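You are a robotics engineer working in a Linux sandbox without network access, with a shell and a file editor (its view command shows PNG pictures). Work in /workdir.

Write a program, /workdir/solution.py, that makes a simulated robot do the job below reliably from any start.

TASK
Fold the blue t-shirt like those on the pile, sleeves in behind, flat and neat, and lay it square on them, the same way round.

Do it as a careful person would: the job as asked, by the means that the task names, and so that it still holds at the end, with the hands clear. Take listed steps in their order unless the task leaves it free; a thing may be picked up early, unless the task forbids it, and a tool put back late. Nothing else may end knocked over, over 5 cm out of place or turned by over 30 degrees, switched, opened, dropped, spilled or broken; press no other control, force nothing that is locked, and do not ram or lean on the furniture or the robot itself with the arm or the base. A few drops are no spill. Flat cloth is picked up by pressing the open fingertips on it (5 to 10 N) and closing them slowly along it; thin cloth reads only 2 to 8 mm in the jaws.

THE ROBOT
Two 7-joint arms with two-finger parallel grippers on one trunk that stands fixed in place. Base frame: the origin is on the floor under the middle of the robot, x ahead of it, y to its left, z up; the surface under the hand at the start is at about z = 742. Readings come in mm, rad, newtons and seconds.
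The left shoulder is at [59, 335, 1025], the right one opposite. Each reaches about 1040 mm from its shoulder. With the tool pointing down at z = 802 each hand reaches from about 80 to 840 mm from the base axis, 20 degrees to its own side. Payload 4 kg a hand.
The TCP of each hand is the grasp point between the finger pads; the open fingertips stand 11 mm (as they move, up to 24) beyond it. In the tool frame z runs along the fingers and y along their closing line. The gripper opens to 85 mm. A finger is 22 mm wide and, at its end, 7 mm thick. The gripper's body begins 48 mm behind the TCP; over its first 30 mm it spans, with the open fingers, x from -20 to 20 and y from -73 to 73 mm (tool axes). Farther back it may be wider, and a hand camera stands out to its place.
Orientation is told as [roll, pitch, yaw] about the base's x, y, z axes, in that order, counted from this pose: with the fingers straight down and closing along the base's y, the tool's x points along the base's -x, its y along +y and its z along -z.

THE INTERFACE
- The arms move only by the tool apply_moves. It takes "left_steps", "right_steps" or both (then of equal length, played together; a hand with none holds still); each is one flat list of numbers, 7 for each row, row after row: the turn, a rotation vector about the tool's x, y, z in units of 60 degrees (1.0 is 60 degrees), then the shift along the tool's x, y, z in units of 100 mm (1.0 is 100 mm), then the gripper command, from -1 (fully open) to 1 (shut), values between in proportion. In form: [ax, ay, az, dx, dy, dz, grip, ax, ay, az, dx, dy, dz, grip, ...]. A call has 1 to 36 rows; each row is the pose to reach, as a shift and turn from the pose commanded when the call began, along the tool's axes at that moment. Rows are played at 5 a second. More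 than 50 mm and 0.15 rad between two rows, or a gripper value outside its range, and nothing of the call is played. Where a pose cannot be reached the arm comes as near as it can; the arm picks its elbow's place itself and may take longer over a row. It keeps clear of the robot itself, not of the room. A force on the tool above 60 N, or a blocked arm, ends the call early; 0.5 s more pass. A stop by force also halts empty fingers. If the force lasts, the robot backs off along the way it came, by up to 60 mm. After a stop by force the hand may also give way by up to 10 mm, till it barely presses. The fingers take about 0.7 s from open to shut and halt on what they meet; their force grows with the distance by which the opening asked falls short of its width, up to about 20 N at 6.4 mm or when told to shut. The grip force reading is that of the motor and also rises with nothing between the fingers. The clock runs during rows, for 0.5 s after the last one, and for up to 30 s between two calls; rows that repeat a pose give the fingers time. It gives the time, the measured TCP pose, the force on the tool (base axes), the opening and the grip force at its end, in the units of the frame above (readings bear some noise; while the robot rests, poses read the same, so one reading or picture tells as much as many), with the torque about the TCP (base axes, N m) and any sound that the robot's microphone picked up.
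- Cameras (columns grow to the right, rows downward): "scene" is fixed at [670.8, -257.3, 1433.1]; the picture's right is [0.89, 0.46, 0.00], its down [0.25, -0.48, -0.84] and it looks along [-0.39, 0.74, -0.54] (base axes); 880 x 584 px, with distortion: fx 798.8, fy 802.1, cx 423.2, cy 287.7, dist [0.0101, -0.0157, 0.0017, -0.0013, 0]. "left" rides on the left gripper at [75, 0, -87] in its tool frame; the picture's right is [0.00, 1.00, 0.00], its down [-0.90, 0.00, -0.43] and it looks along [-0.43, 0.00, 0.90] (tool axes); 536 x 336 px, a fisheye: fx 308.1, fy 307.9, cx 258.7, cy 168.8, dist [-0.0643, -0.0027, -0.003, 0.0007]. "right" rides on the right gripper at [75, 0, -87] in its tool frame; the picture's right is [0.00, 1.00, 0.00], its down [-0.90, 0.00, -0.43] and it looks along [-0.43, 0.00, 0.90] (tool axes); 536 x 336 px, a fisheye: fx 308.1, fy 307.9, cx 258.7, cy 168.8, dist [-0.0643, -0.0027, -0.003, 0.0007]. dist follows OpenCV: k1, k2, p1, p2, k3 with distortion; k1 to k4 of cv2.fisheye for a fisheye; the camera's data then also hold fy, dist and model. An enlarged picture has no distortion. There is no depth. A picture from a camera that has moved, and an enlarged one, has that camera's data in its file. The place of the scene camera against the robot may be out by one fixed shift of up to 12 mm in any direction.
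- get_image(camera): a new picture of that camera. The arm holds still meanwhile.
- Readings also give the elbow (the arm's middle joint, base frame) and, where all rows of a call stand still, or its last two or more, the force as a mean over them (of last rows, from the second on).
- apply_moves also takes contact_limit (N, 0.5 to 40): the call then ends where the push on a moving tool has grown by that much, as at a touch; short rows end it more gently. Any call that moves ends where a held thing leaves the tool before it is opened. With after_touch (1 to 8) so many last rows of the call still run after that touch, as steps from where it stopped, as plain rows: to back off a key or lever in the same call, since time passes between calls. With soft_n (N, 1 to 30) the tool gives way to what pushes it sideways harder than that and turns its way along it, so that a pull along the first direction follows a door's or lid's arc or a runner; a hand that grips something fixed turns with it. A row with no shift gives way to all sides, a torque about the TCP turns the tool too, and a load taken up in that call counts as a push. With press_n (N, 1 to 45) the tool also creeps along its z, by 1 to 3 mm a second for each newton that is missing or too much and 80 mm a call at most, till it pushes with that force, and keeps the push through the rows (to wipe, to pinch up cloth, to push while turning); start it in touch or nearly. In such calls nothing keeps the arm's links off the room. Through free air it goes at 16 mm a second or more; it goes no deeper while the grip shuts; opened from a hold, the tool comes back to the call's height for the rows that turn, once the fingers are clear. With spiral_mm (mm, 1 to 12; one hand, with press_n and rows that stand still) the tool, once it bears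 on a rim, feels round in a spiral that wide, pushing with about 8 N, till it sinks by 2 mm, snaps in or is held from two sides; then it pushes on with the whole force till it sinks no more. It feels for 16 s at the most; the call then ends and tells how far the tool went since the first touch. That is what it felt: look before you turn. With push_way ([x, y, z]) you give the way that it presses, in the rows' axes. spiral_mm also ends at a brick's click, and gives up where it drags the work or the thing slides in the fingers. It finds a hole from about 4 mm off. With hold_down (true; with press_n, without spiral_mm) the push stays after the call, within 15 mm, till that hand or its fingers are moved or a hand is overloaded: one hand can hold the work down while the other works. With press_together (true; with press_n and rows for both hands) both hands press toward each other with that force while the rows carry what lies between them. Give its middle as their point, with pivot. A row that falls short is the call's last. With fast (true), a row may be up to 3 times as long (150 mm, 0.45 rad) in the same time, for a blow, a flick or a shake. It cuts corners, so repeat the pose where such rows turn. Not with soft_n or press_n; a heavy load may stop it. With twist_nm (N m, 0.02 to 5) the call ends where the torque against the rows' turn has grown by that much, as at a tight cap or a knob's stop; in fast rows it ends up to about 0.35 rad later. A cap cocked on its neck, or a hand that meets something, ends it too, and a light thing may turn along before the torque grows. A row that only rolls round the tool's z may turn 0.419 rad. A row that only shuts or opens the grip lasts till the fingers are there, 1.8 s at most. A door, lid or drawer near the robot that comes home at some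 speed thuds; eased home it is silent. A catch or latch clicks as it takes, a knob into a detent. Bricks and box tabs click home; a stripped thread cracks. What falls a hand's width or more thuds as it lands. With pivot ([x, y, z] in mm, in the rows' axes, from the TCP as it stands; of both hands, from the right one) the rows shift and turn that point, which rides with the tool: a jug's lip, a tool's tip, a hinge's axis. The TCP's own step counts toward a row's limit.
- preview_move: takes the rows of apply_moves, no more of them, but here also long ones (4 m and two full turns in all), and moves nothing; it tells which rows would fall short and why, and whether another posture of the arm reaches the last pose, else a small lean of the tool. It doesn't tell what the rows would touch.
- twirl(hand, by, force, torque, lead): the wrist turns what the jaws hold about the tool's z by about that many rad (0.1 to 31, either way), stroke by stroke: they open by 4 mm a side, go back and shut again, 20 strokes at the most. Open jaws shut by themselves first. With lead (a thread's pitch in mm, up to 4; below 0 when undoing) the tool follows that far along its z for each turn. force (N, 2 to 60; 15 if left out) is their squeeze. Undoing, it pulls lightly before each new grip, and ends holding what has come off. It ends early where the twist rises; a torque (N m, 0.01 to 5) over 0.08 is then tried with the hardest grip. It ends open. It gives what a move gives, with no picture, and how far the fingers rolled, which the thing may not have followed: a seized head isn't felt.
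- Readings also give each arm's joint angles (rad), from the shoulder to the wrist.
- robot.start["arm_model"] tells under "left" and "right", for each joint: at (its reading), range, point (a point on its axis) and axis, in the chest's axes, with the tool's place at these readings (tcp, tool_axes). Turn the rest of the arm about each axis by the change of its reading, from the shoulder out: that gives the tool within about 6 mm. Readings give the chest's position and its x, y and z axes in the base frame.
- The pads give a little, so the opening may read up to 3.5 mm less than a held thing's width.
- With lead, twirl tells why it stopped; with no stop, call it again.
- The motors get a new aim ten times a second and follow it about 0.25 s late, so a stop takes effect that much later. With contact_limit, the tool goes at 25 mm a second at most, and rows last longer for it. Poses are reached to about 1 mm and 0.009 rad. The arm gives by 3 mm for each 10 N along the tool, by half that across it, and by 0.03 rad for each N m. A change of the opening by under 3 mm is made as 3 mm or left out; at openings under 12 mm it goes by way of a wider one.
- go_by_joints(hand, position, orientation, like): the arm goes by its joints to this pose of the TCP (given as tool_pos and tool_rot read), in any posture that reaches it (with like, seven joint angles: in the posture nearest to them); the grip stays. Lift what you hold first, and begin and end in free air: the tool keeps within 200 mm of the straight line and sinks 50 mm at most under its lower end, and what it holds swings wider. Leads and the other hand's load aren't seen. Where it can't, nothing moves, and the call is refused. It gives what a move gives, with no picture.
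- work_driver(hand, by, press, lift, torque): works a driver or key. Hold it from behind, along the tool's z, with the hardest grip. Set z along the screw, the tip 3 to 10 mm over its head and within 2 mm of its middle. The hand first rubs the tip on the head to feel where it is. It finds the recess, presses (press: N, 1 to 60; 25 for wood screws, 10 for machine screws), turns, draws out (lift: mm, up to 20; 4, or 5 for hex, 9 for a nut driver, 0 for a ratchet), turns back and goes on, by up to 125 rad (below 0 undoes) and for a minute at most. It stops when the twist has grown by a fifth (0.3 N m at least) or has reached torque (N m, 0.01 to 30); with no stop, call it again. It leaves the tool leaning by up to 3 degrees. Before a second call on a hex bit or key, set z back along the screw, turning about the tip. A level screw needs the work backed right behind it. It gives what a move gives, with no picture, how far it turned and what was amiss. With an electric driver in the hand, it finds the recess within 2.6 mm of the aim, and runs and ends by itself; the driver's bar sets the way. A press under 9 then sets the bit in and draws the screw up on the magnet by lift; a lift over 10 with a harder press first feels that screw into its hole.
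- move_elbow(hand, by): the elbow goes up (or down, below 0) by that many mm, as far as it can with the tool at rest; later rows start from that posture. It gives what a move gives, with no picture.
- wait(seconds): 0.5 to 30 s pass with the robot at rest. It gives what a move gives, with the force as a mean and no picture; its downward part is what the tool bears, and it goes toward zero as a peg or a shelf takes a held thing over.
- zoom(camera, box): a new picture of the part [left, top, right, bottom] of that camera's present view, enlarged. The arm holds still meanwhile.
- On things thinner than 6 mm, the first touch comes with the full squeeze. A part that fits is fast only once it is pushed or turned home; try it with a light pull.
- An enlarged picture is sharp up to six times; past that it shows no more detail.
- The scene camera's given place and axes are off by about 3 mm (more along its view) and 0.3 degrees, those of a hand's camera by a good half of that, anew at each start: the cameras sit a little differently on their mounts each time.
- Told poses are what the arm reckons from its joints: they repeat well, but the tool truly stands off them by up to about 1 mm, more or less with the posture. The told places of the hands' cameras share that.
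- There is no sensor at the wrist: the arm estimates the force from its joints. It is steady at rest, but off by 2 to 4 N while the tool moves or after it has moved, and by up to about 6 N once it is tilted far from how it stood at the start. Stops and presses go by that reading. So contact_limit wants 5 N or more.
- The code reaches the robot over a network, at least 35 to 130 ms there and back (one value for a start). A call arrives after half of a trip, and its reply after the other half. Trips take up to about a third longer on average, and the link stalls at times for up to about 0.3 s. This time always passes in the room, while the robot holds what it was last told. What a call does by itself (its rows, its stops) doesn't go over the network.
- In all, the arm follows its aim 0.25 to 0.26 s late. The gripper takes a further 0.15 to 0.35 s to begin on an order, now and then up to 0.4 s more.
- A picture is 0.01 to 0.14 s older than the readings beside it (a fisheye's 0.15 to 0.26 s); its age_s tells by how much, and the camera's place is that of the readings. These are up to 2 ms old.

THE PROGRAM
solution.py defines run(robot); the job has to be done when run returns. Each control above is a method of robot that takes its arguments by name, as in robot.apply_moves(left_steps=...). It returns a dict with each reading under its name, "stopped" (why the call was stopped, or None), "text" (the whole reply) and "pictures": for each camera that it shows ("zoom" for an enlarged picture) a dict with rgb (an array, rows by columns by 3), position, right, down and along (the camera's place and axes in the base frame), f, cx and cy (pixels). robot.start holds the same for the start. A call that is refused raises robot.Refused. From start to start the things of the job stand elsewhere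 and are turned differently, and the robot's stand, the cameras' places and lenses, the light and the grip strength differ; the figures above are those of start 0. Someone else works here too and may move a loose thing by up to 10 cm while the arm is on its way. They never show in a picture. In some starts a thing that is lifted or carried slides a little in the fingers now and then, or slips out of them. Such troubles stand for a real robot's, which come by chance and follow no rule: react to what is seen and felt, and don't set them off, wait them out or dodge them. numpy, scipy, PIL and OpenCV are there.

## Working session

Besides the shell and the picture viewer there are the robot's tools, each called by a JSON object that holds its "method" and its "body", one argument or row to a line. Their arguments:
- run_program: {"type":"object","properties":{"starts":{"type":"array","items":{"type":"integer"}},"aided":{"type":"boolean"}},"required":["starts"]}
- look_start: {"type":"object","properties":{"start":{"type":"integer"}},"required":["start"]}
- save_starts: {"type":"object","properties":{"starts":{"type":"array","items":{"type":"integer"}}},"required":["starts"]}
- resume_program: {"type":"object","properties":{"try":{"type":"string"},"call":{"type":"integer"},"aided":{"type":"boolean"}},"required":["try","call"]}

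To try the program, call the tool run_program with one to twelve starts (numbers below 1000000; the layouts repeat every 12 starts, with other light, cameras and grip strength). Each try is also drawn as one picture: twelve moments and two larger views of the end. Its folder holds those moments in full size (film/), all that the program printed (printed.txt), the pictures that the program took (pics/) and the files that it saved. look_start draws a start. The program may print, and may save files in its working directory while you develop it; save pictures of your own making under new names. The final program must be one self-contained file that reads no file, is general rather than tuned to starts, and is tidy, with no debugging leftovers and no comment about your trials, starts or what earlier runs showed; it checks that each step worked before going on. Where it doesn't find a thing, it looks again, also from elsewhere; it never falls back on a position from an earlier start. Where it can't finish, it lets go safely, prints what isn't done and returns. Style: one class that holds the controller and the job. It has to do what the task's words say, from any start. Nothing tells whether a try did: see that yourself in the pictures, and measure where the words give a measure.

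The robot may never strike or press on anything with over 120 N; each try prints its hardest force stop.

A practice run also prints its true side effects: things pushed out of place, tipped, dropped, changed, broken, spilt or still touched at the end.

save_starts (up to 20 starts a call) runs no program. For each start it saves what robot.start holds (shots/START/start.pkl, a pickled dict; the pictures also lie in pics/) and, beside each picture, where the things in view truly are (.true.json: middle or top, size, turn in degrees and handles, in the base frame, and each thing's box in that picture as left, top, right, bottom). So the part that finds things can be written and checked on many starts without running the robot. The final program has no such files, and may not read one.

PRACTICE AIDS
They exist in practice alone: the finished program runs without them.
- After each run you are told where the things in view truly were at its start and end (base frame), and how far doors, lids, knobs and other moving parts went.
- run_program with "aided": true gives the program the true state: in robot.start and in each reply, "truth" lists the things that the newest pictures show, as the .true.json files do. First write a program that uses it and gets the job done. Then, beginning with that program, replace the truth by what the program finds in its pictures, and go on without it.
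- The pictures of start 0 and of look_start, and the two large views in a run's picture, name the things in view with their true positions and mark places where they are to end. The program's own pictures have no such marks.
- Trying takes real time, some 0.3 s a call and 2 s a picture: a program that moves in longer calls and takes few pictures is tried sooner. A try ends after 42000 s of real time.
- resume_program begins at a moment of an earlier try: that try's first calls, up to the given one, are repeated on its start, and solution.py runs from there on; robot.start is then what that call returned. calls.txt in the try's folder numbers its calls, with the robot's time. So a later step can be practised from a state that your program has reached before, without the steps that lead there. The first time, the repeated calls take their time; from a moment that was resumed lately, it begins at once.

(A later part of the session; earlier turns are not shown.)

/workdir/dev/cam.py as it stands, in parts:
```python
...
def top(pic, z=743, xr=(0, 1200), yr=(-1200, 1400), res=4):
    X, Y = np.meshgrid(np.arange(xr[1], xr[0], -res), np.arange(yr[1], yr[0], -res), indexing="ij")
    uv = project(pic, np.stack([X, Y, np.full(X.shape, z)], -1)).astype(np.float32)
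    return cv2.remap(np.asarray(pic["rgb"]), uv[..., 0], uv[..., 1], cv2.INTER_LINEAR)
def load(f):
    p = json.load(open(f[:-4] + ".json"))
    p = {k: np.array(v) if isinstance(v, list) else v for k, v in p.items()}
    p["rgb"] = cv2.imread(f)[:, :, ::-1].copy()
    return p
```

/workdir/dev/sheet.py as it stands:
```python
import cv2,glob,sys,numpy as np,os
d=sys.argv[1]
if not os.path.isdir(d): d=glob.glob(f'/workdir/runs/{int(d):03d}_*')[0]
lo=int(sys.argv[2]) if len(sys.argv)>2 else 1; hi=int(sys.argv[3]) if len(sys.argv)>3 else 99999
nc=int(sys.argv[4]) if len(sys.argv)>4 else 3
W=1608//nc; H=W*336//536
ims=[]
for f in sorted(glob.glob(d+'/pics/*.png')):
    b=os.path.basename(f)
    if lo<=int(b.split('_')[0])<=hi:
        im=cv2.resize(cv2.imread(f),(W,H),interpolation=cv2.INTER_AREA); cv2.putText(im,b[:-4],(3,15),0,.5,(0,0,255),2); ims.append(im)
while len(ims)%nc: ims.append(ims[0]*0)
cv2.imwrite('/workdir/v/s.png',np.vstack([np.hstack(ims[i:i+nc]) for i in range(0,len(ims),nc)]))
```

```bash
cd /workdir; cat > dev/lg.py <<'E'
import sys,re
for l in open(sys.argv[1]):
    l=l.rstrip().replace(' None','').replace(', ',',').replace('.0,',',').replace('.0]',']')
    l=re.sub(r"err.*\|","",l); l=re.sub(r" g[\d.]+","",l); l=re.sub(r"F\[[-\d.]+,([-\d.]+),([-\d.]+)\]",r"F\1,\2",l); l=l.replace("hand out of reach,approached as far as the arm can","").replace("(1 is at the shoulder)","")
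    print(re.sub(r"\s+"," ",l)[:220])
E
python3 dev/lg.py runs/006_start7/log.txt; python3 dev/sheet.py runs/006_start7 7 999 4
```

```text
wall 1798481217.0351565
[ 22s t=9] jump left [0.211,0.145,-0.159,0.942,0.136,1.763,-0.321] | l:[472,220,1293] F-0.1,-1.4 w85.3 r:[474,-267,1016] F2,0.5 w85.3
[ 39s t=17.5] jump right [0.384,0.182,0.061,0.721,0.161,1.707,-0.26] | l:[473,220,1293] F-0.3,-1 w85.3 r:[527,-220,1370] F-3.5,-0.4 w85.3
[ 74s t=21.9] go n=18 dt=4.4 l:[339,-80,767] F0.3,8.2 w46.4 r:[527,-220,1371] F-2.8,0.1 w85.3
[ 157s t=23.8] go n=2 dt=1.9 l:[339,-80,769] F-1,6.9 w14.5 r:[527,-220,1371] F-2.5,0.1 w85.3
[ 305s t=27.9] go n=14 dt=4.1 l:[504,-115,1521] F1,-0.4 w2.9 r:[472,-516,1323] F1.5,1.2 w85.3
 truth [[475,-195,1198],[503,-166,1411],[526,-140,1509],[499,-80,813]] [458,-194,1131] 0.08 1511.0
[ 447s t=32.5] go n=15 dt=4.6 l:[501,539,815] F1.1,-0.4 w2.9 r:[509,-63,1322] F2.3,-1.8 w85.3
 truth [[412,237,760],[475,426,771],[508,538,782],[506,-67,746]] [489,176,776] 0.34 812.0
held 2 trailing 3
[ 542s t=35.8] go n=12 dt=3.3 l:[501,539,815] F1.2,-0.1 w2.9 r:[507,-61,766] F1.6,3.1 w45.2
[ 605s t=37.2] go n=2 dt=1.4 l:[501,539,815] F1.3,-0.2 w2.9 r:[506,-61,769] F1.4,1.7 w4.9
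[ 703s t=40] go n=11 dt=2.8 l:[786,328,1270] F-1.6,-1.5 w2.9 r:[785,-333,1271] F3,-2.3 w5.2
[ 732s t=40.9] go n=1 dt=0.9 l:[786,343,1271] F-1.8,-0.2 w2.9 r:[785,-347,1272] F2.3,-1.8 w5.2
[ 773s t=42.2] go n=1 dt=1.3 l:[786,354,1271] F-4.9,-0.6 w2.9 r:[785,-357,1271] F3.8,-0.8 w3.5
 truth [[761,135,1013],[718,284,1209],[809,347,1250],[801,-357,1253]] [799,-38,1235] 0.19 1275.0
[ 885s t=45.8] go n=12 dt=3.6 l:[331,348,790] F-1.9,0.9 w2.9 r:[331,-352,790] F4.4,-0.8 w3.5
[ 953s t=50] go n=13 dt=4.2 l:[473,219,1294] F0.3,-0.2 w85.3 r:[527,-221,1371] F1.6,-1.1 w85.3
 truth [[476,150,744],[246,264,744],[324,319,769],[332,-356,743]] [341,-44,752] 0.28 808.0
[ 990s t=53.1] go n=12 dt=3.1 l:[255,248,770] F2.9,13.6 w46.4 r:[467,145,772] F-0.7,11.1 w46.4
[ 1061s t=55.1] go n=2 dt=2.0 l:[255,247,771] F0.8,8.4 w3.2 r:[468,146,775] F3.9,11.2 w2.3
[ 1179s t=58.5] go n=12 dt=3.4 l:[829,189,1373] F-3.1,-0.7 w3.2 r:[828,-190,1374] F3.5,-3 w2.3
[ 1206s t=59.4] go n=1 dt=0.9 l:[828,198,1373] F-9.3,-0.4 w3.2 r:[827,-201,1374] F8.9,-3.2 w2.9
 truth [[925,145,978],[853,190,1356],[805,-136,1132],[938,-128,837]] [817,-257,984] 0.15 1390.0
[ 1337s t=62.9] go n=12 dt=3.5 l:[276,193,790] F-4.1,-0.1 w2.9 r:[276,-193,790] F6.2,-0.4 w2.3
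[ 1413s t=66.4] go n=13 dt=3.5 l:[473,220,1293] F-1,0.1 w85.3 r:[526,-220,1371] F0.5,0.9 w84.7
 truth [[619,158,751],[284,182,771],[378,-142,743],[782,-171,754]] [553,-180,748] 0.56 792.0
[ 1476s t=70.2] go n=13 dt=3.8 l:[290,171,768] F-1,11.1 w46.4 r:[613,146,765] F2.7,1 w45.5
[ 1538s t=71.8] go n=2 dt=1.6 l:[292,171,772] F0.1,13.7 w6.7 r:[612,146,768] F2.7,-0.1 w2.3
[ 1644s t=76] go n=11 dt=4.2 l:[828,194,1375] F-1.1,-0.9 w5.5 r:[828,-194,1375] F1.1,-2.3 w2.3
[ 1661s t=76.9] go n=1 dt=0.9 l:[828,208,1373] F-1.2,-0.7 w6.1 r:[830,-208,1374] F1.6,-0.9 w2.3
[ 1677s t=77.7] go n=1 dt=0.8 l:[828,220,1374] F-1.3,0.2 w5.5 r:[828,-220,1375] F4.2,-0.3 w2.3
 truth [[847,-217,1376],[829,219,1369],[833,256,843],[891,-200,794]] [868,44,744] 0.11 1386.0
[ 1769s t=81.5] go n=12 dt=3.8 l:[272,207,791] F-1.1,0.2 w3.5 r:[273,-207,790] F1.7,-0.2 w2.3
[ 1840s t=85.7] go n=13 dt=4.2 l:[472,220,1293] F1.5,0.3 w85.3 r:[527,-220,1371] F0.2,-2 w84.7
 truth [[264,-203,773],[270,217,767],[671,270,743],[775,-209,756]] [839,33,746] 0.78 789.0
```

View /workdir/v/s.png

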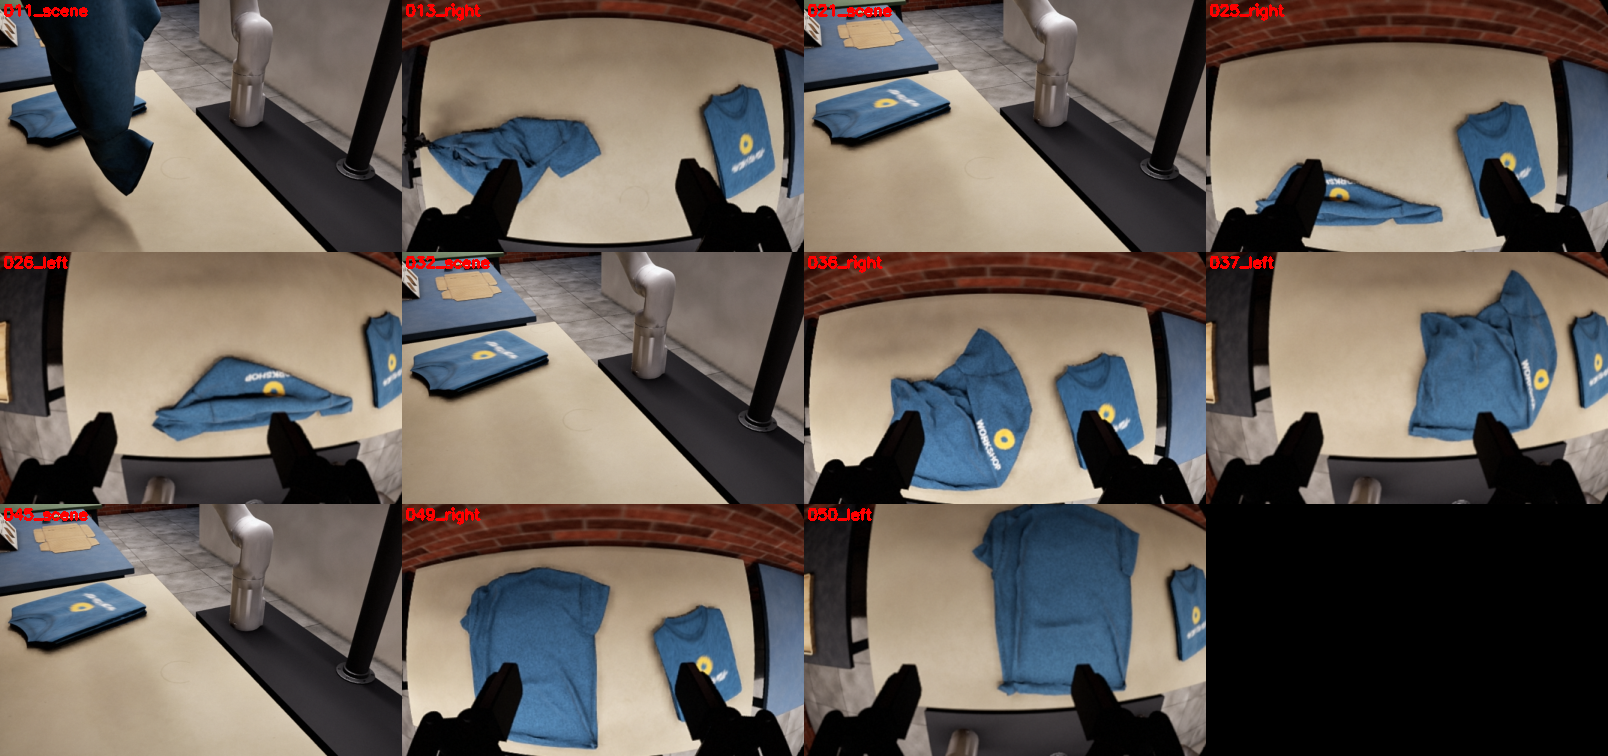

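```bash
cd /workdir; python3 dev/lg.py runs/006_start8/log.txt | sed -n '4,60p' | sed 's/l:\[472,220,129.\] F[-0-9.,]* w85.. //; s/r:\[39.,-290,117.\] F[-0-9.,]* w85..//' | cut -c1-170; for s in 31 67; do echo == $s; python3 dev/lg.py runs/006_start$s/log.txt | tail -n +4| cut -c1-130 | head -24; done; python3 - <<'E'
import sys; sys.path.insert(0,'dev')
from cam import *
import glob
ims=[]
for d,ids in (('006_start7',(49,50)),('006_start31',None),('006_start67',None)):
    fs=sorted(glob.glob(f'runs/{d}/pics/*t.png'))
    fs=[f for f in fs if int(f.split('/')[-1][:3]) in ids] if ids else fs[4:7]
    for f in fs:
        t=top(load(f),xr=(150,950),yr=(-500,500),res=2.5); cv2.putText(t,f[9:-4],(3,15),0,.5,(255,0,0),1); ims.append(t)
cv2.imwrite('v/s.png',np.vstack([np.hstack(ims[i:i+4]) for i in (0,4)])[:,:,::-1])
E
```

```text
[ 40s t=18.4] go n=4 dt=2.7 
[{'name': 'folded blue t-shirt','centre': [462,-347,771],'size': [286,372,20],'yaw': -84,'tilt': 0,'foot_top_z': [762,781]},{'name': 'folded blue t-shirt','centre': [467,
[ 47s t=20.7] go n=6 dt=2.3 r:[391,-290,1173] F-0.1,1.4 w0.0
[ 53s t=23.3] go n=1 dt=2.6 
[ 59s t=25.1] go n=6 dt=1.8 r:[390,-290,1172] F-1.2,-0.1 w0.0
[ 63s t=27] go n=1 dt=1.9 
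[ 69s t=29] go n=6 dt=2.0 r:[390,-290,1172] F-1.4,0.1 w0.0
[ 76s t=30.8] go n=1 dt=1.8 
[ 81s t=32.5] go n=5 dt=1.7 r:[462,-347,825] F-0.3,-0.1 w44.8
[ 88s t=34.4] go n=2 dt=1.9 r:[462,-347,802] F0.2,3 w44.8 stopped in row 2 (right hand): the force on the tool changed by as much as was asked; the commanded pose now lie
[ 94s t=35.3] go n=1 dt=0.9 r:[463,-347,802] F-0.3,3.5 w44.8
[ 100s t=36.1] go n=1 dt=0.8 r:[462,-347,801] F-0.2,4 w44.8
[ 105s t=36.9] go n=1 dt=0.8 r:[462,-347,801] F-0.4,4.8 w44.8
[ 115s t=38.3] go n=1 dt=1.4 r:[462,-347,802] F-0.6,4.2 w0.0
[ 121s t=39.1] go n=1 dt=0.8 r:[462,-347,812] F0.5,0.3 w0.0 stopped in row 1 (right hand): the held thing left the tool; the commanded pose is now the measured one
[([462,-347,771],-84.0),([467,-349,751],-87.0),([462,-347,771],-84.0),([467,-349,751],-87.0)]
[ 131s t=41.3] go n=1 dt=2.2 r:[462,-347,812] F0.5,0.2 w85.3
[ 140s t=44.1] go n=11 dt=2.8 r:[442,-162,760] F0.2,2.9 w85.3
[ 162s t=48.3] go n=9 dt=4.2 r:[452,-252,760] F0.2,0.7 w85.3
[([468,-403,771],-85.0),([473,-401,751],-87.0),([468,-403,771],-85.0),([473,-401,751],-87.0)]
[ 176s t=51.8] go n=11 dt=3.5 
[([468,-403,771],-85.0),([473,-401,751],-87.0),([468,-403,771],-85.0),([473,-401,751],-87.0)]
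[ 188s t=54.7] go n=6 dt=2.9 l:[501,101,1026] F1.3,0.6 w85.3 
[0.319,0.483,-0.262,1.309,0.126,1.365,-0.105]
[ 199s t=58.3] go n=14 dt=3.6 l:[491,693,1323] F0.1,0.7 w85.3 
[-0.592,0.394,0.281,0.562,-0.166,1.709,0.061]
[ 208s t=61.6] go n=9 dt=3.3 l:[500,102,1025] F1.2,2 w85.3 r:[389,-290,1172] F0.2,-0.4 w85.3
[0.332,0.482,-0.239,1.307,0.112,1.368,-0.086]
[ 216s t=64.3] go n=9 dt=2.7 l:[491,696,1322] F-1.6,-0.7 w85.3 r:[389,-290,1172] F0.2,-0.6 w85.3
[-0.595,0.408,0.302,0.538,-0.188,1.726,0.073]
[ 224s t=67.3] go n=6 dt=3.0 l:[501,103,1025] F-0.9,1.2 w85.3 r:[389,-290,1172] F-0.7,0.1 w85.3
[0.316,0.483,-0.26,1.309,0.122,1.365,-0.093]
[ 233s t=70.3] go n=6 dt=3.0 l:[491,692,1323] F3.3,0.2 w85.3 r:[389,-290,1172] F0,0.1 w85.3
[-0.588,0.391,0.278,0.567,-0.161,1.703,0.061]
[ 244s t=73.3] go n=6 dt=3.0 l:[501,103,1025] F-0.1,1.3 w85.3 r:[389,-290,1172] F0.7,-0.6 w85.3
[0.326,0.485,-0.241,1.306,0.113,1.37,-0.084]
[ 251s t=75.6] go n=6 dt=2.3 l:[490,696,1322] F-0.3,1.2 w85.3 r:[389,-290,1172] F0.9,0.5 w85.3
[-0.593,0.4,0.297,0.553,-0.182,1.712,0.07]
[ 260s t=79.1] go n=9 dt=3.5 l:[285,330,823] F1.2,2.9 w85.3 r:[389,-290,1172] F-0.3,0.5 w85.3
[280,330,800] [-0.049,0.377,-0.054,2.356,0.035,0.585,-0.035]
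[ 267s t=81.5] go n=5 dt=2.4 l:[280,699,824] F0.8,2.7 w85.3 r:[389,-290,1172] F-1.2,-0.2 w85.3
[280,700,800] [-0.883,0.579,0.216,1.887,-0.183,0.688,0.169]
[ 274s t=84.4] go n=10 dt=2.9 l:[782,494,1363] F0.6,-0.2 w85.3 r:[389,-290,1172] F-1.1,-0.3 w85.3
[800,500,1350] [-0.227,0.557,-0.002,0.466,0.002,1.182,-0.003]
[ 283s t=87.3] go n=7 dt=2.9 l:[340,219,1390] F0.4,3.3 w85.3 r:[389,-290,1172] F-1.1,-0.7 w85.3
[350,215,1370] [-0.147,-0.19,-0.288,0.969,-0.169,1.84,0.133]
[ 290s t=90.9] go n=8 dt=3.6 l:[340,219,1390] F0.1,1.7 w85.3 r:[297,-893,1223] F-0.3,0.4 w85.3
[ 295s t=92.6] go n=5 dt=1.7 l:[349,-98,1223] F2.8,1.8 w85.3 r:[298,-893,1223] F-0.4,0.4 w85.3
[350,-100,1200] [0.684,0.55,-0.813,0.665,0.475,1.908,-0.223]
[ 297s t=93.4] go n=1 dt=0.8 l:[350,-97,1223] F2,0.4 w85.3 r:[298,-893,1223] F-0.6,0.5 w85.3
[ 301s t=95.3] go n=6 dt=1.9 l:[591,-386,1016] F-0.4,2.7 w85.3 r:[298,-893,1223] F-0.7,0.8 w85.3
[600,-400,1000] [0.794,1.103,-0.665,0.503,0.728,0.878,-0.211]
[ 303s t=96.1] go n=1 dt=0.8 l:[592,-385,1016] F-0.2,2.5 w85.3 r:[298,-893,1223] F0.1,0.7 w85.3
[ 309s t=97.7] go n=4 dt=1.6 l:[347,-468,970] F0,1.3 w85.3 r:[298,-893,1223] F-0.4,1.4 w85.3
[350,-480,950] [1.094,1.131,-0.695,0.468,0.717,1.086,-0.18]
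wall 1798481527.0965471
== 31
[ 63s t=20.7] go n=12 dt=3.1 l:[552,-25,762] F1.2,1.4 w60.8 r:[527,-220,1371] F-0.3,-0.8 w85.1
[ 115s t=22.3] go n=2 dt=1.6 l:[551,-24,766] F-0.4,-3 w7.6 r:[527,-220,1371] F-0.4,-0.7 w85.1
[ 223s t=24.7] go n=9 dt=2.4 l:[508,-118,1389] F1.6,-3.5 w4.5 r:[471,-518,1323] F0.5,-1 w85.1
 truth [[428,47,744],[528,-15,744],[545,-134,1016],[567,-134,1027]] [511,-120,1385] 0.11 1385.0
[ 385s t=29.3] go n=15 dt=4.6 l:[500,399,815] F-0.9,-1.3 w4.5 r:[509,-62,1322] F0,-1.1 w85.1
 truth [[430,64,744],[540,-12,743],[519,70,783],[537,87,768]] [498,400,809] 0.21 831.0
[ 487s t=32.4] go n=12 dt=3.1 l:[500,398,815] F0.1,-1.7 w4.5 r:[542,-5,771] F-1.4,10.5 w45.6
[ 551s t=33.8] go n=2 dt=1.4 l:[501,398,815] F0.1,-1.9 w4.5 r:[542,-4,771] F-0.3,6.1 w3.1
[ 703s t=37.4] go n=11 dt=3.6 l:[474,220,1293] F0.8,-1.5 w85.1 r:[542,-4,771] F-0.9,6 w3.1
[ 825s t=41.1] go n=12 dt=3.7 l:[472,516,1324] F1.6,-1.3 w85.1 r:[504,112,1522] F1.7,-2.8 w3.1
 truth [[557,67,1279],[583,64,1310],[559,239,1250],[609,206,1235]] [549,116,1056] 0.09 1523.0
[ 937s t=44.9] go n=15 dt=3.8 l:[507,57,1322] F3.1,-1.8 w85.1 r:[500,-542,816] F1.3,2.3 w3.1
 truth [[507,-434,755],[502,-458,783],[531,-300,801],[606,-271,745]] [511,-175,753] 0.21 852.0
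held 1 trailing 3
[ 1106s t=49.2] go n=12 dt=4.3 l:[606,-269,767] F1.1,1 w45.1 r:[500,-541,816] F0.2,1.9 w3.1
[ 1192s t=50.7] go n=2 dt=1.5 l:[606,-268,769] F0.4,0 w3.1 r:[500,-542,816] F0,1.9 w3.1
[ 1315s t=53.3] go n=12 dt=2.6 l:[673,262,975] F-0.9,-1.9 w0.0 r:[664,-337,980] F-1.6,0.3 w2.8 stopped in row 8 (left hand): the h
[ 1472s t=56.5] go n=5 dt=3.2 l:[713,289,1072] F1.6,-2.7 w0.0 r:[704,-340,1070] F-0.1,-2.7 w2.8 [('left ','row 2 (row 2: joint 4,6
[ 1517s t=57.5] go n=3 dt=1.0 l:[713,289,1072] F0.9,-2.7 w0.0 r:[704,-340,1072] F0,-3.3 w2.8 [('left ','row 1 (row 1: joint 4,6 at
[ 1544s t=58.5] go n=3 dt=1.0 l:[713,289,1072] F0.9,-2.8 w0.0 r:[704,-340,1073] F-0.3,-3.4 w2.8 [('left ','row 1 (row 1: joint 4,6
[ 1566s t=59.3] go n=3 dt=0.8 l:[713,289,1072] F0.8,-2.8 w0.0 r:[705,-340,1075] F-0.5,-3.5 w2.8 [('left ','row 1 (row 1: joint 4,6
[ 1589s t=60.3] go n=3 dt=1.0 l:[713,289,1072] F1,-2.9 w0.0 r:[705,-341,1078] F-0.3,-3.5 w2.8 [('left ','row 1 (row 1: joint 4,6 a
[ 1611s t=61.2] go n=4 dt=0.9 l:[713,290,1073] F0.8,-3 w0.0 r:[705,-342,1079] F-0.3,-3.1 w2.8 [('left ','row 1 (row 1: joint 4,6 a
 truth [[673,-404,841],[704,-417,865],[587,-302,766],[691,-187,771]] [787,-219,753] 0.12 1063.0
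== 67
[ 63s t=20.4] go n=12 dt=3.2 l:[552,-25,763] F1.4,3.2 w60.8 r:[527,-220,1371] F0,-1.8 w85.1
[ 114s t=22] go n=1 dt=1.6 l:[551,-25,767] F0.2,3.7 w20.1 r:[527,-220,1370] F0.1,-1.9 w85.1
[ 248s t=25.2] go n=9 dt=3.2 l:[509,-118,1387] F-0.2,-0.3 w4.2 r:[472,-517,1323] F0.5,-0.8 w85.1
 truth [[467,55,744],[514,-40,743],[602,-150,1033],[577,-135,1023]] [512,-120,1383] 0.1 1383.0
[ 403s t=29.8] go n=15 dt=4.6 l:[500,400,814] F0,-0.5 w4.2 r:[508,-59,1322] F0.2,0.3 w85.1
 truth [[475,82,744],[514,-27,743],[556,80,769],[531,76,763]] [499,401,808] 0.23 827.0
[ 532s t=33.5] go n=12 dt=3.7 l:[500,400,814] F0.4,-0.2 w4.2 r:[514,-16,771] F-0.7,13.3 w47.5
[ 620s t=35.2] go n=1 dt=1.7 l:[500,400,814] F0.1,-0.9 w4.2 r:[515,-16,778] F0.5,19.9 w14.4
[ 795s t=38.1] go n=11 dt=2.9 l:[472,221,1294] F0.5,0.2 w85.1 r:[515,-15,778] F0.2,19.5 w7.6
[ 905s t=41.1] go n=12 dt=3.0 l:[472,517,1323] F0.3,1 w85.1 r:[504,114,1522] F0.6,-2.3 w6.5
 truth [[607,125,1387],[528,56,1326],[492,232,1194],[578,228,1270]] [582,125,1084] 0.09 1532.0
[ 1034s t=45] go n=15 dt=3.9 l:[507,58,1321] F0.2,0.8 w85.1 r:[500,-540,817] F4,6.6 w6.5
 truth [[502,-472,782],[371,-446,743],[475,-215,785],[596,-276,762]] [528,-188,748] 0.21 846.0
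held 0 trailing 2
[ 1221s t=48.8] go n=12 dt=3.8 l:[479,-225,773] F1.7,12.1 w37.6 r:[500,-540,817] F3.2,6.8 w6.1
[ 1343s t=50.8] go n=1 dt=2.0 l:[477,-225,774] F1.3,11.8 w8.7 r:[500,-540,817] F3.4,6.5 w6.1
[ 1511s t=52.9] go n=12 dt=2.1 l:[616,146,924] F0.2,0.2 w0.0 r:[624,-384,940] F1.1,-1.6 w6.1 stopped in row 6 (left hand): the hel
[ 1633s t=56.2] go n=6 dt=3.3 l:[696,235,1080] F-0.6,0.7 w0.0 r:[698,-368,1081] F0.5,-2.2 w6.1 [('left ','row 3 (row 3: joint 4,6 
[ 1656s t=57.1] go n=4 dt=0.9 l:[696,235,1080] F-0.4,0.8 w0.0 r:[698,-368,1082] F0.1,-1.4 w6.1 [('left ','row 1 (row 1: joint 4,6 
[ 1679s t=57.9] go n=4 dt=0.8 l:[696,235,1080] F-0.5,0.7 w0.0 r:[698,-368,1082] F0.1,-1.4 w6.1 [('left ','row 1 (row 1: joint 4,6 
[ 1701s t=58.7] go n=4 dt=0.8 l:[696,235,1080] F-0.4,0.8 w0.0 r:[698,-368,1082] F0,-1.4 w6.1 [('left ','row 1 (row 1: joint 4,6 at
[ 1727s t=59.5] go n=4 dt=0.8 l:[696,235,1080] F-0.5,0.8 w0.0 r:[698,-368,1082] F0,-1.5 w6.1 [('left ','row 1 (row 1: joint 4,6 at
[ 1756s t=60.3] go n=4 dt=0.8 l:[696,235,1080] F-0.5,0.8 w0.0 r:[698,-368,1082] F0,-1.4 w6.1 [('left ','row 1 (row 1: joint 4,6 at
 truth [[711,-421,910],[629,-450,926],[756,-286,758],[755,-325,749]] [627,-176,744] 0.13 1084.0
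```

View /workdir/v/s.png

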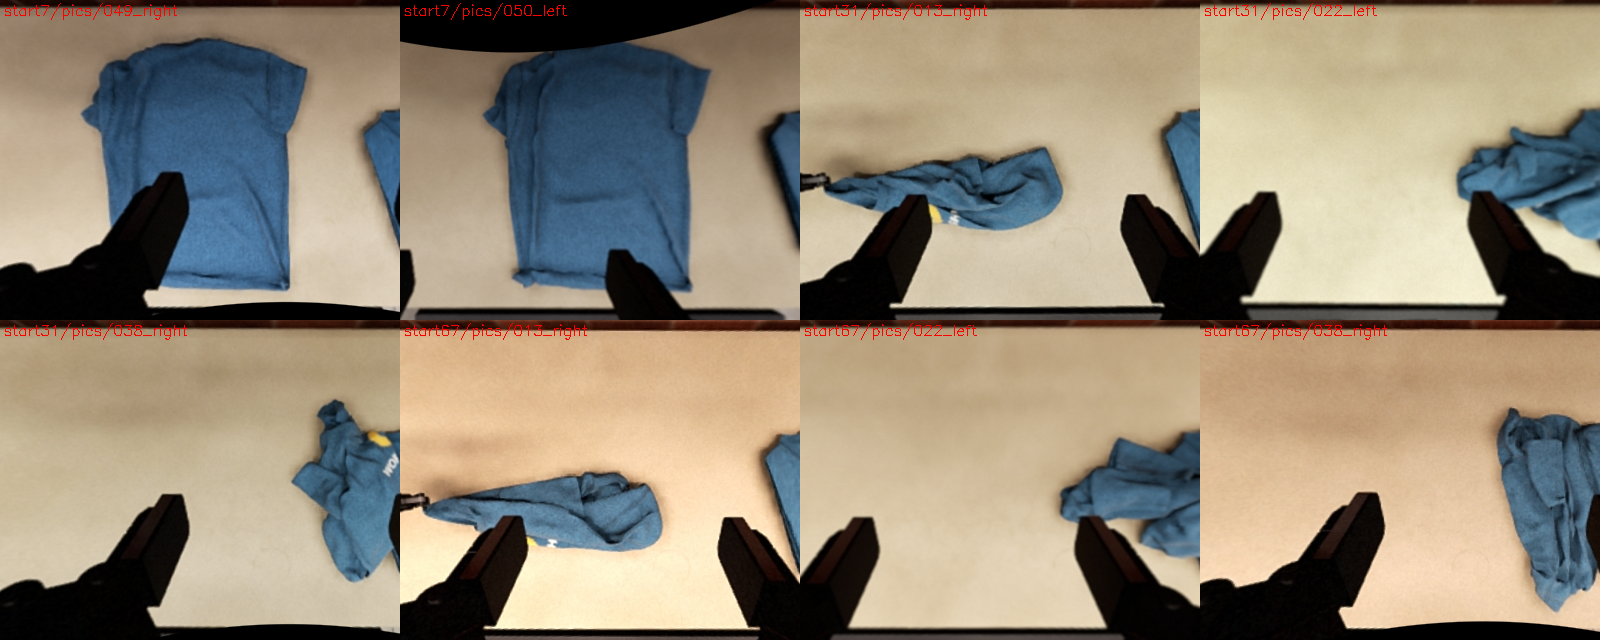

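```bash
cd /workdir
grep -o 'go n.*|' runs/006_start7/log.txt | tr -d '|' | paste - - ; grep -o 'go n.*|' runs/006_start8/log.txt | tr -d '|' | tail -22 | paste - - ; tail -3 runs/006_start7/calls.txt
```

```text
go n=18 dt=4.4 err [ 1.2 -2.1  3.7] 	go n=2 dt=1.9 err [ 0.9 -1.8  3.2] 
go n=14 dt=4.1 err [ 0.2 -0.4 -1.1] [ 0.1  0.3 -0.1] 	go n=15 dt=4.6 err [ 1.  -0.8  0.5] [ 0.2 -2.6  0.9] 
go n=12 dt=3.3 err [ 0.7 -2.3  2.5] 	go n=2 dt=1.4 err [ 0.3 -1.9  2.4] 
go n=11 dt=2.8 err [ 1.2 -2.2 -0.3] [ 0.4 -2.8  0.3] 	go n=1 dt=0.9 err [ 1.4 -1.6  0.5] [ 0.3 -1.8  0.8] 
go n=1 dt=1.3 err [ 1.5 -3.3  0. ] [ 0.5 -0.2  0.5] 	go n=12 dt=3.6 err [ 0.3 -1.2  0.8] [ 0.1 -2.7  1. ] 
go n=13 dt=4.2 err [ 0.6 -1.1  0.2] [-0.  -0.6  0.5] 	go n=12 dt=3.1 err [0.7 0.2 4.2] [-0.5  2.8  8.4] 
go n=2 dt=2.0 err [ 0.3 -0.2  2.3] [0.9 4.  8.5] 	go n=12 dt=3.4 err [ 0.6 -4.8 -0.8] [-0.8  4.  -0. ] 
go n=1 dt=0.9 err [ -0.5 -10.4  -0.7] [-1.3  7.6  0.9] 	go n=12 dt=3.5 err [ 3.5 -2.9  0.2] [3.5 2.7 1.1] 
go n=13 dt=3.5 err [ 0.3 -0.3 -0.5] [-0.5  0.2  0.6] 	go n=13 dt=3.8 err [-0.6 -1.5  4. ] [0.3 0.1 1.1] 
go n=2 dt=1.6 err [ 0.7 -0.9  5.5] [-0.2 -0.   1.4] 	go n=11 dt=4.2 err [-0.6 -0.1  1.1] [-0.2  0.1  1.2] 
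go n=1 dt=0.9 err [-0.3 -0.5 -0.1] [0.8 0.8 0.2] 	go n=1 dt=0.8 err [-0.5 -0.5  1. ] [-0.3  0.6  1.9] 
go n=12 dt=3.8 err [-0.5  0.   1.4] [0.2 0.1 0.6] 	go n=13 dt=4.2 err [-0.2 -0.3 -0. ] [-0.   0.3  0.2] 
go n=1 dt=2.2 err [ 0.1 -0.1  0.2] 	go n=11 dt=2.8 err [-0.6  1.2  0.3] 
go n=9 dt=4.2 err [0.1 0.2 0.4] 	go n=11 dt=3.5 err [-0.1 -0.2  0.3] 
go n=6 dt=2.9 err [0.9 0.9 1. ] 	go n=14 dt=3.6 err [-0.6  0.5  1.1] 
go n=9 dt=3.3 err [0.2 1.7 0.8] 	go n=9 dt=2.7 err [-0.6  3.1  0.6] 
go n=6 dt=3.0 err [1.4 3.2 0.5] 	go n=6 dt=3.0 err [-0.1 -0.5  1. ] 
go n=6 dt=3.0 err [1.3 3.1 0.4] 	go n=6 dt=2.3 err [-1.2  3.2  0.3] 
go n=9 dt=3.5 err [ 0.8  0.3 -0.7] 	go n=5 dt=2.4 err [ 0.3 -1.1 -0.5] 
go n=10 dt=2.9 err [ 0.8 -1.3 -1.1] 	go n=7 dt=2.9 err [ 1.3 -0.5 -0.7] 
go n=8 dt=3.6 err [ 0.3  0.  -0.5] 	go n=5 dt=1.7 err [ 0.5 -0.4 -1.3] 
go n=1 dt=0.8 err [ 0.8  0.2 -0.5] 	go n=6 dt=1.9 err [ 1.5  0.8 -1.6] 
go n=1 dt=0.8 err [ 0.8  0.3 -0.5] 	go n=4 dt=1.6 err [ 1.5  0.2 -1.2] 
37 85.7 s apply_moves
38 85.8 s get_image
39 85.8 s get_image
```

```bash
cd /workdir; ls; ls dev runs; wc -l dev/*.py
```

```text
dev
ls_true.py
mont.py
pics
runs
shots
solution.py
start0
v
dev:
base.py
cam.py
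e1.py
e2.py
e3.py
k1.py
kin.py
lg.py
mock.py
rig.py
sheet.py
t1.py

runs:
002_start2
003_start2
004_start4
004_start7
004_start8
006_start1
006_start13
006_start19
006_start31
006_start67
006_start7
006_start8
   97 dev/base.py
   26 dev/cam.py
   15 dev/e1.py
   64 dev/e2.py
  117 dev/e3.py
   11 dev/k1.py
   28 dev/kin.py
    5 dev/lg.py
   39 dev/mock.py
   92 dev/rig.py
   13 dev/sheet.py
   18 dev/t1.py
  525 total
```

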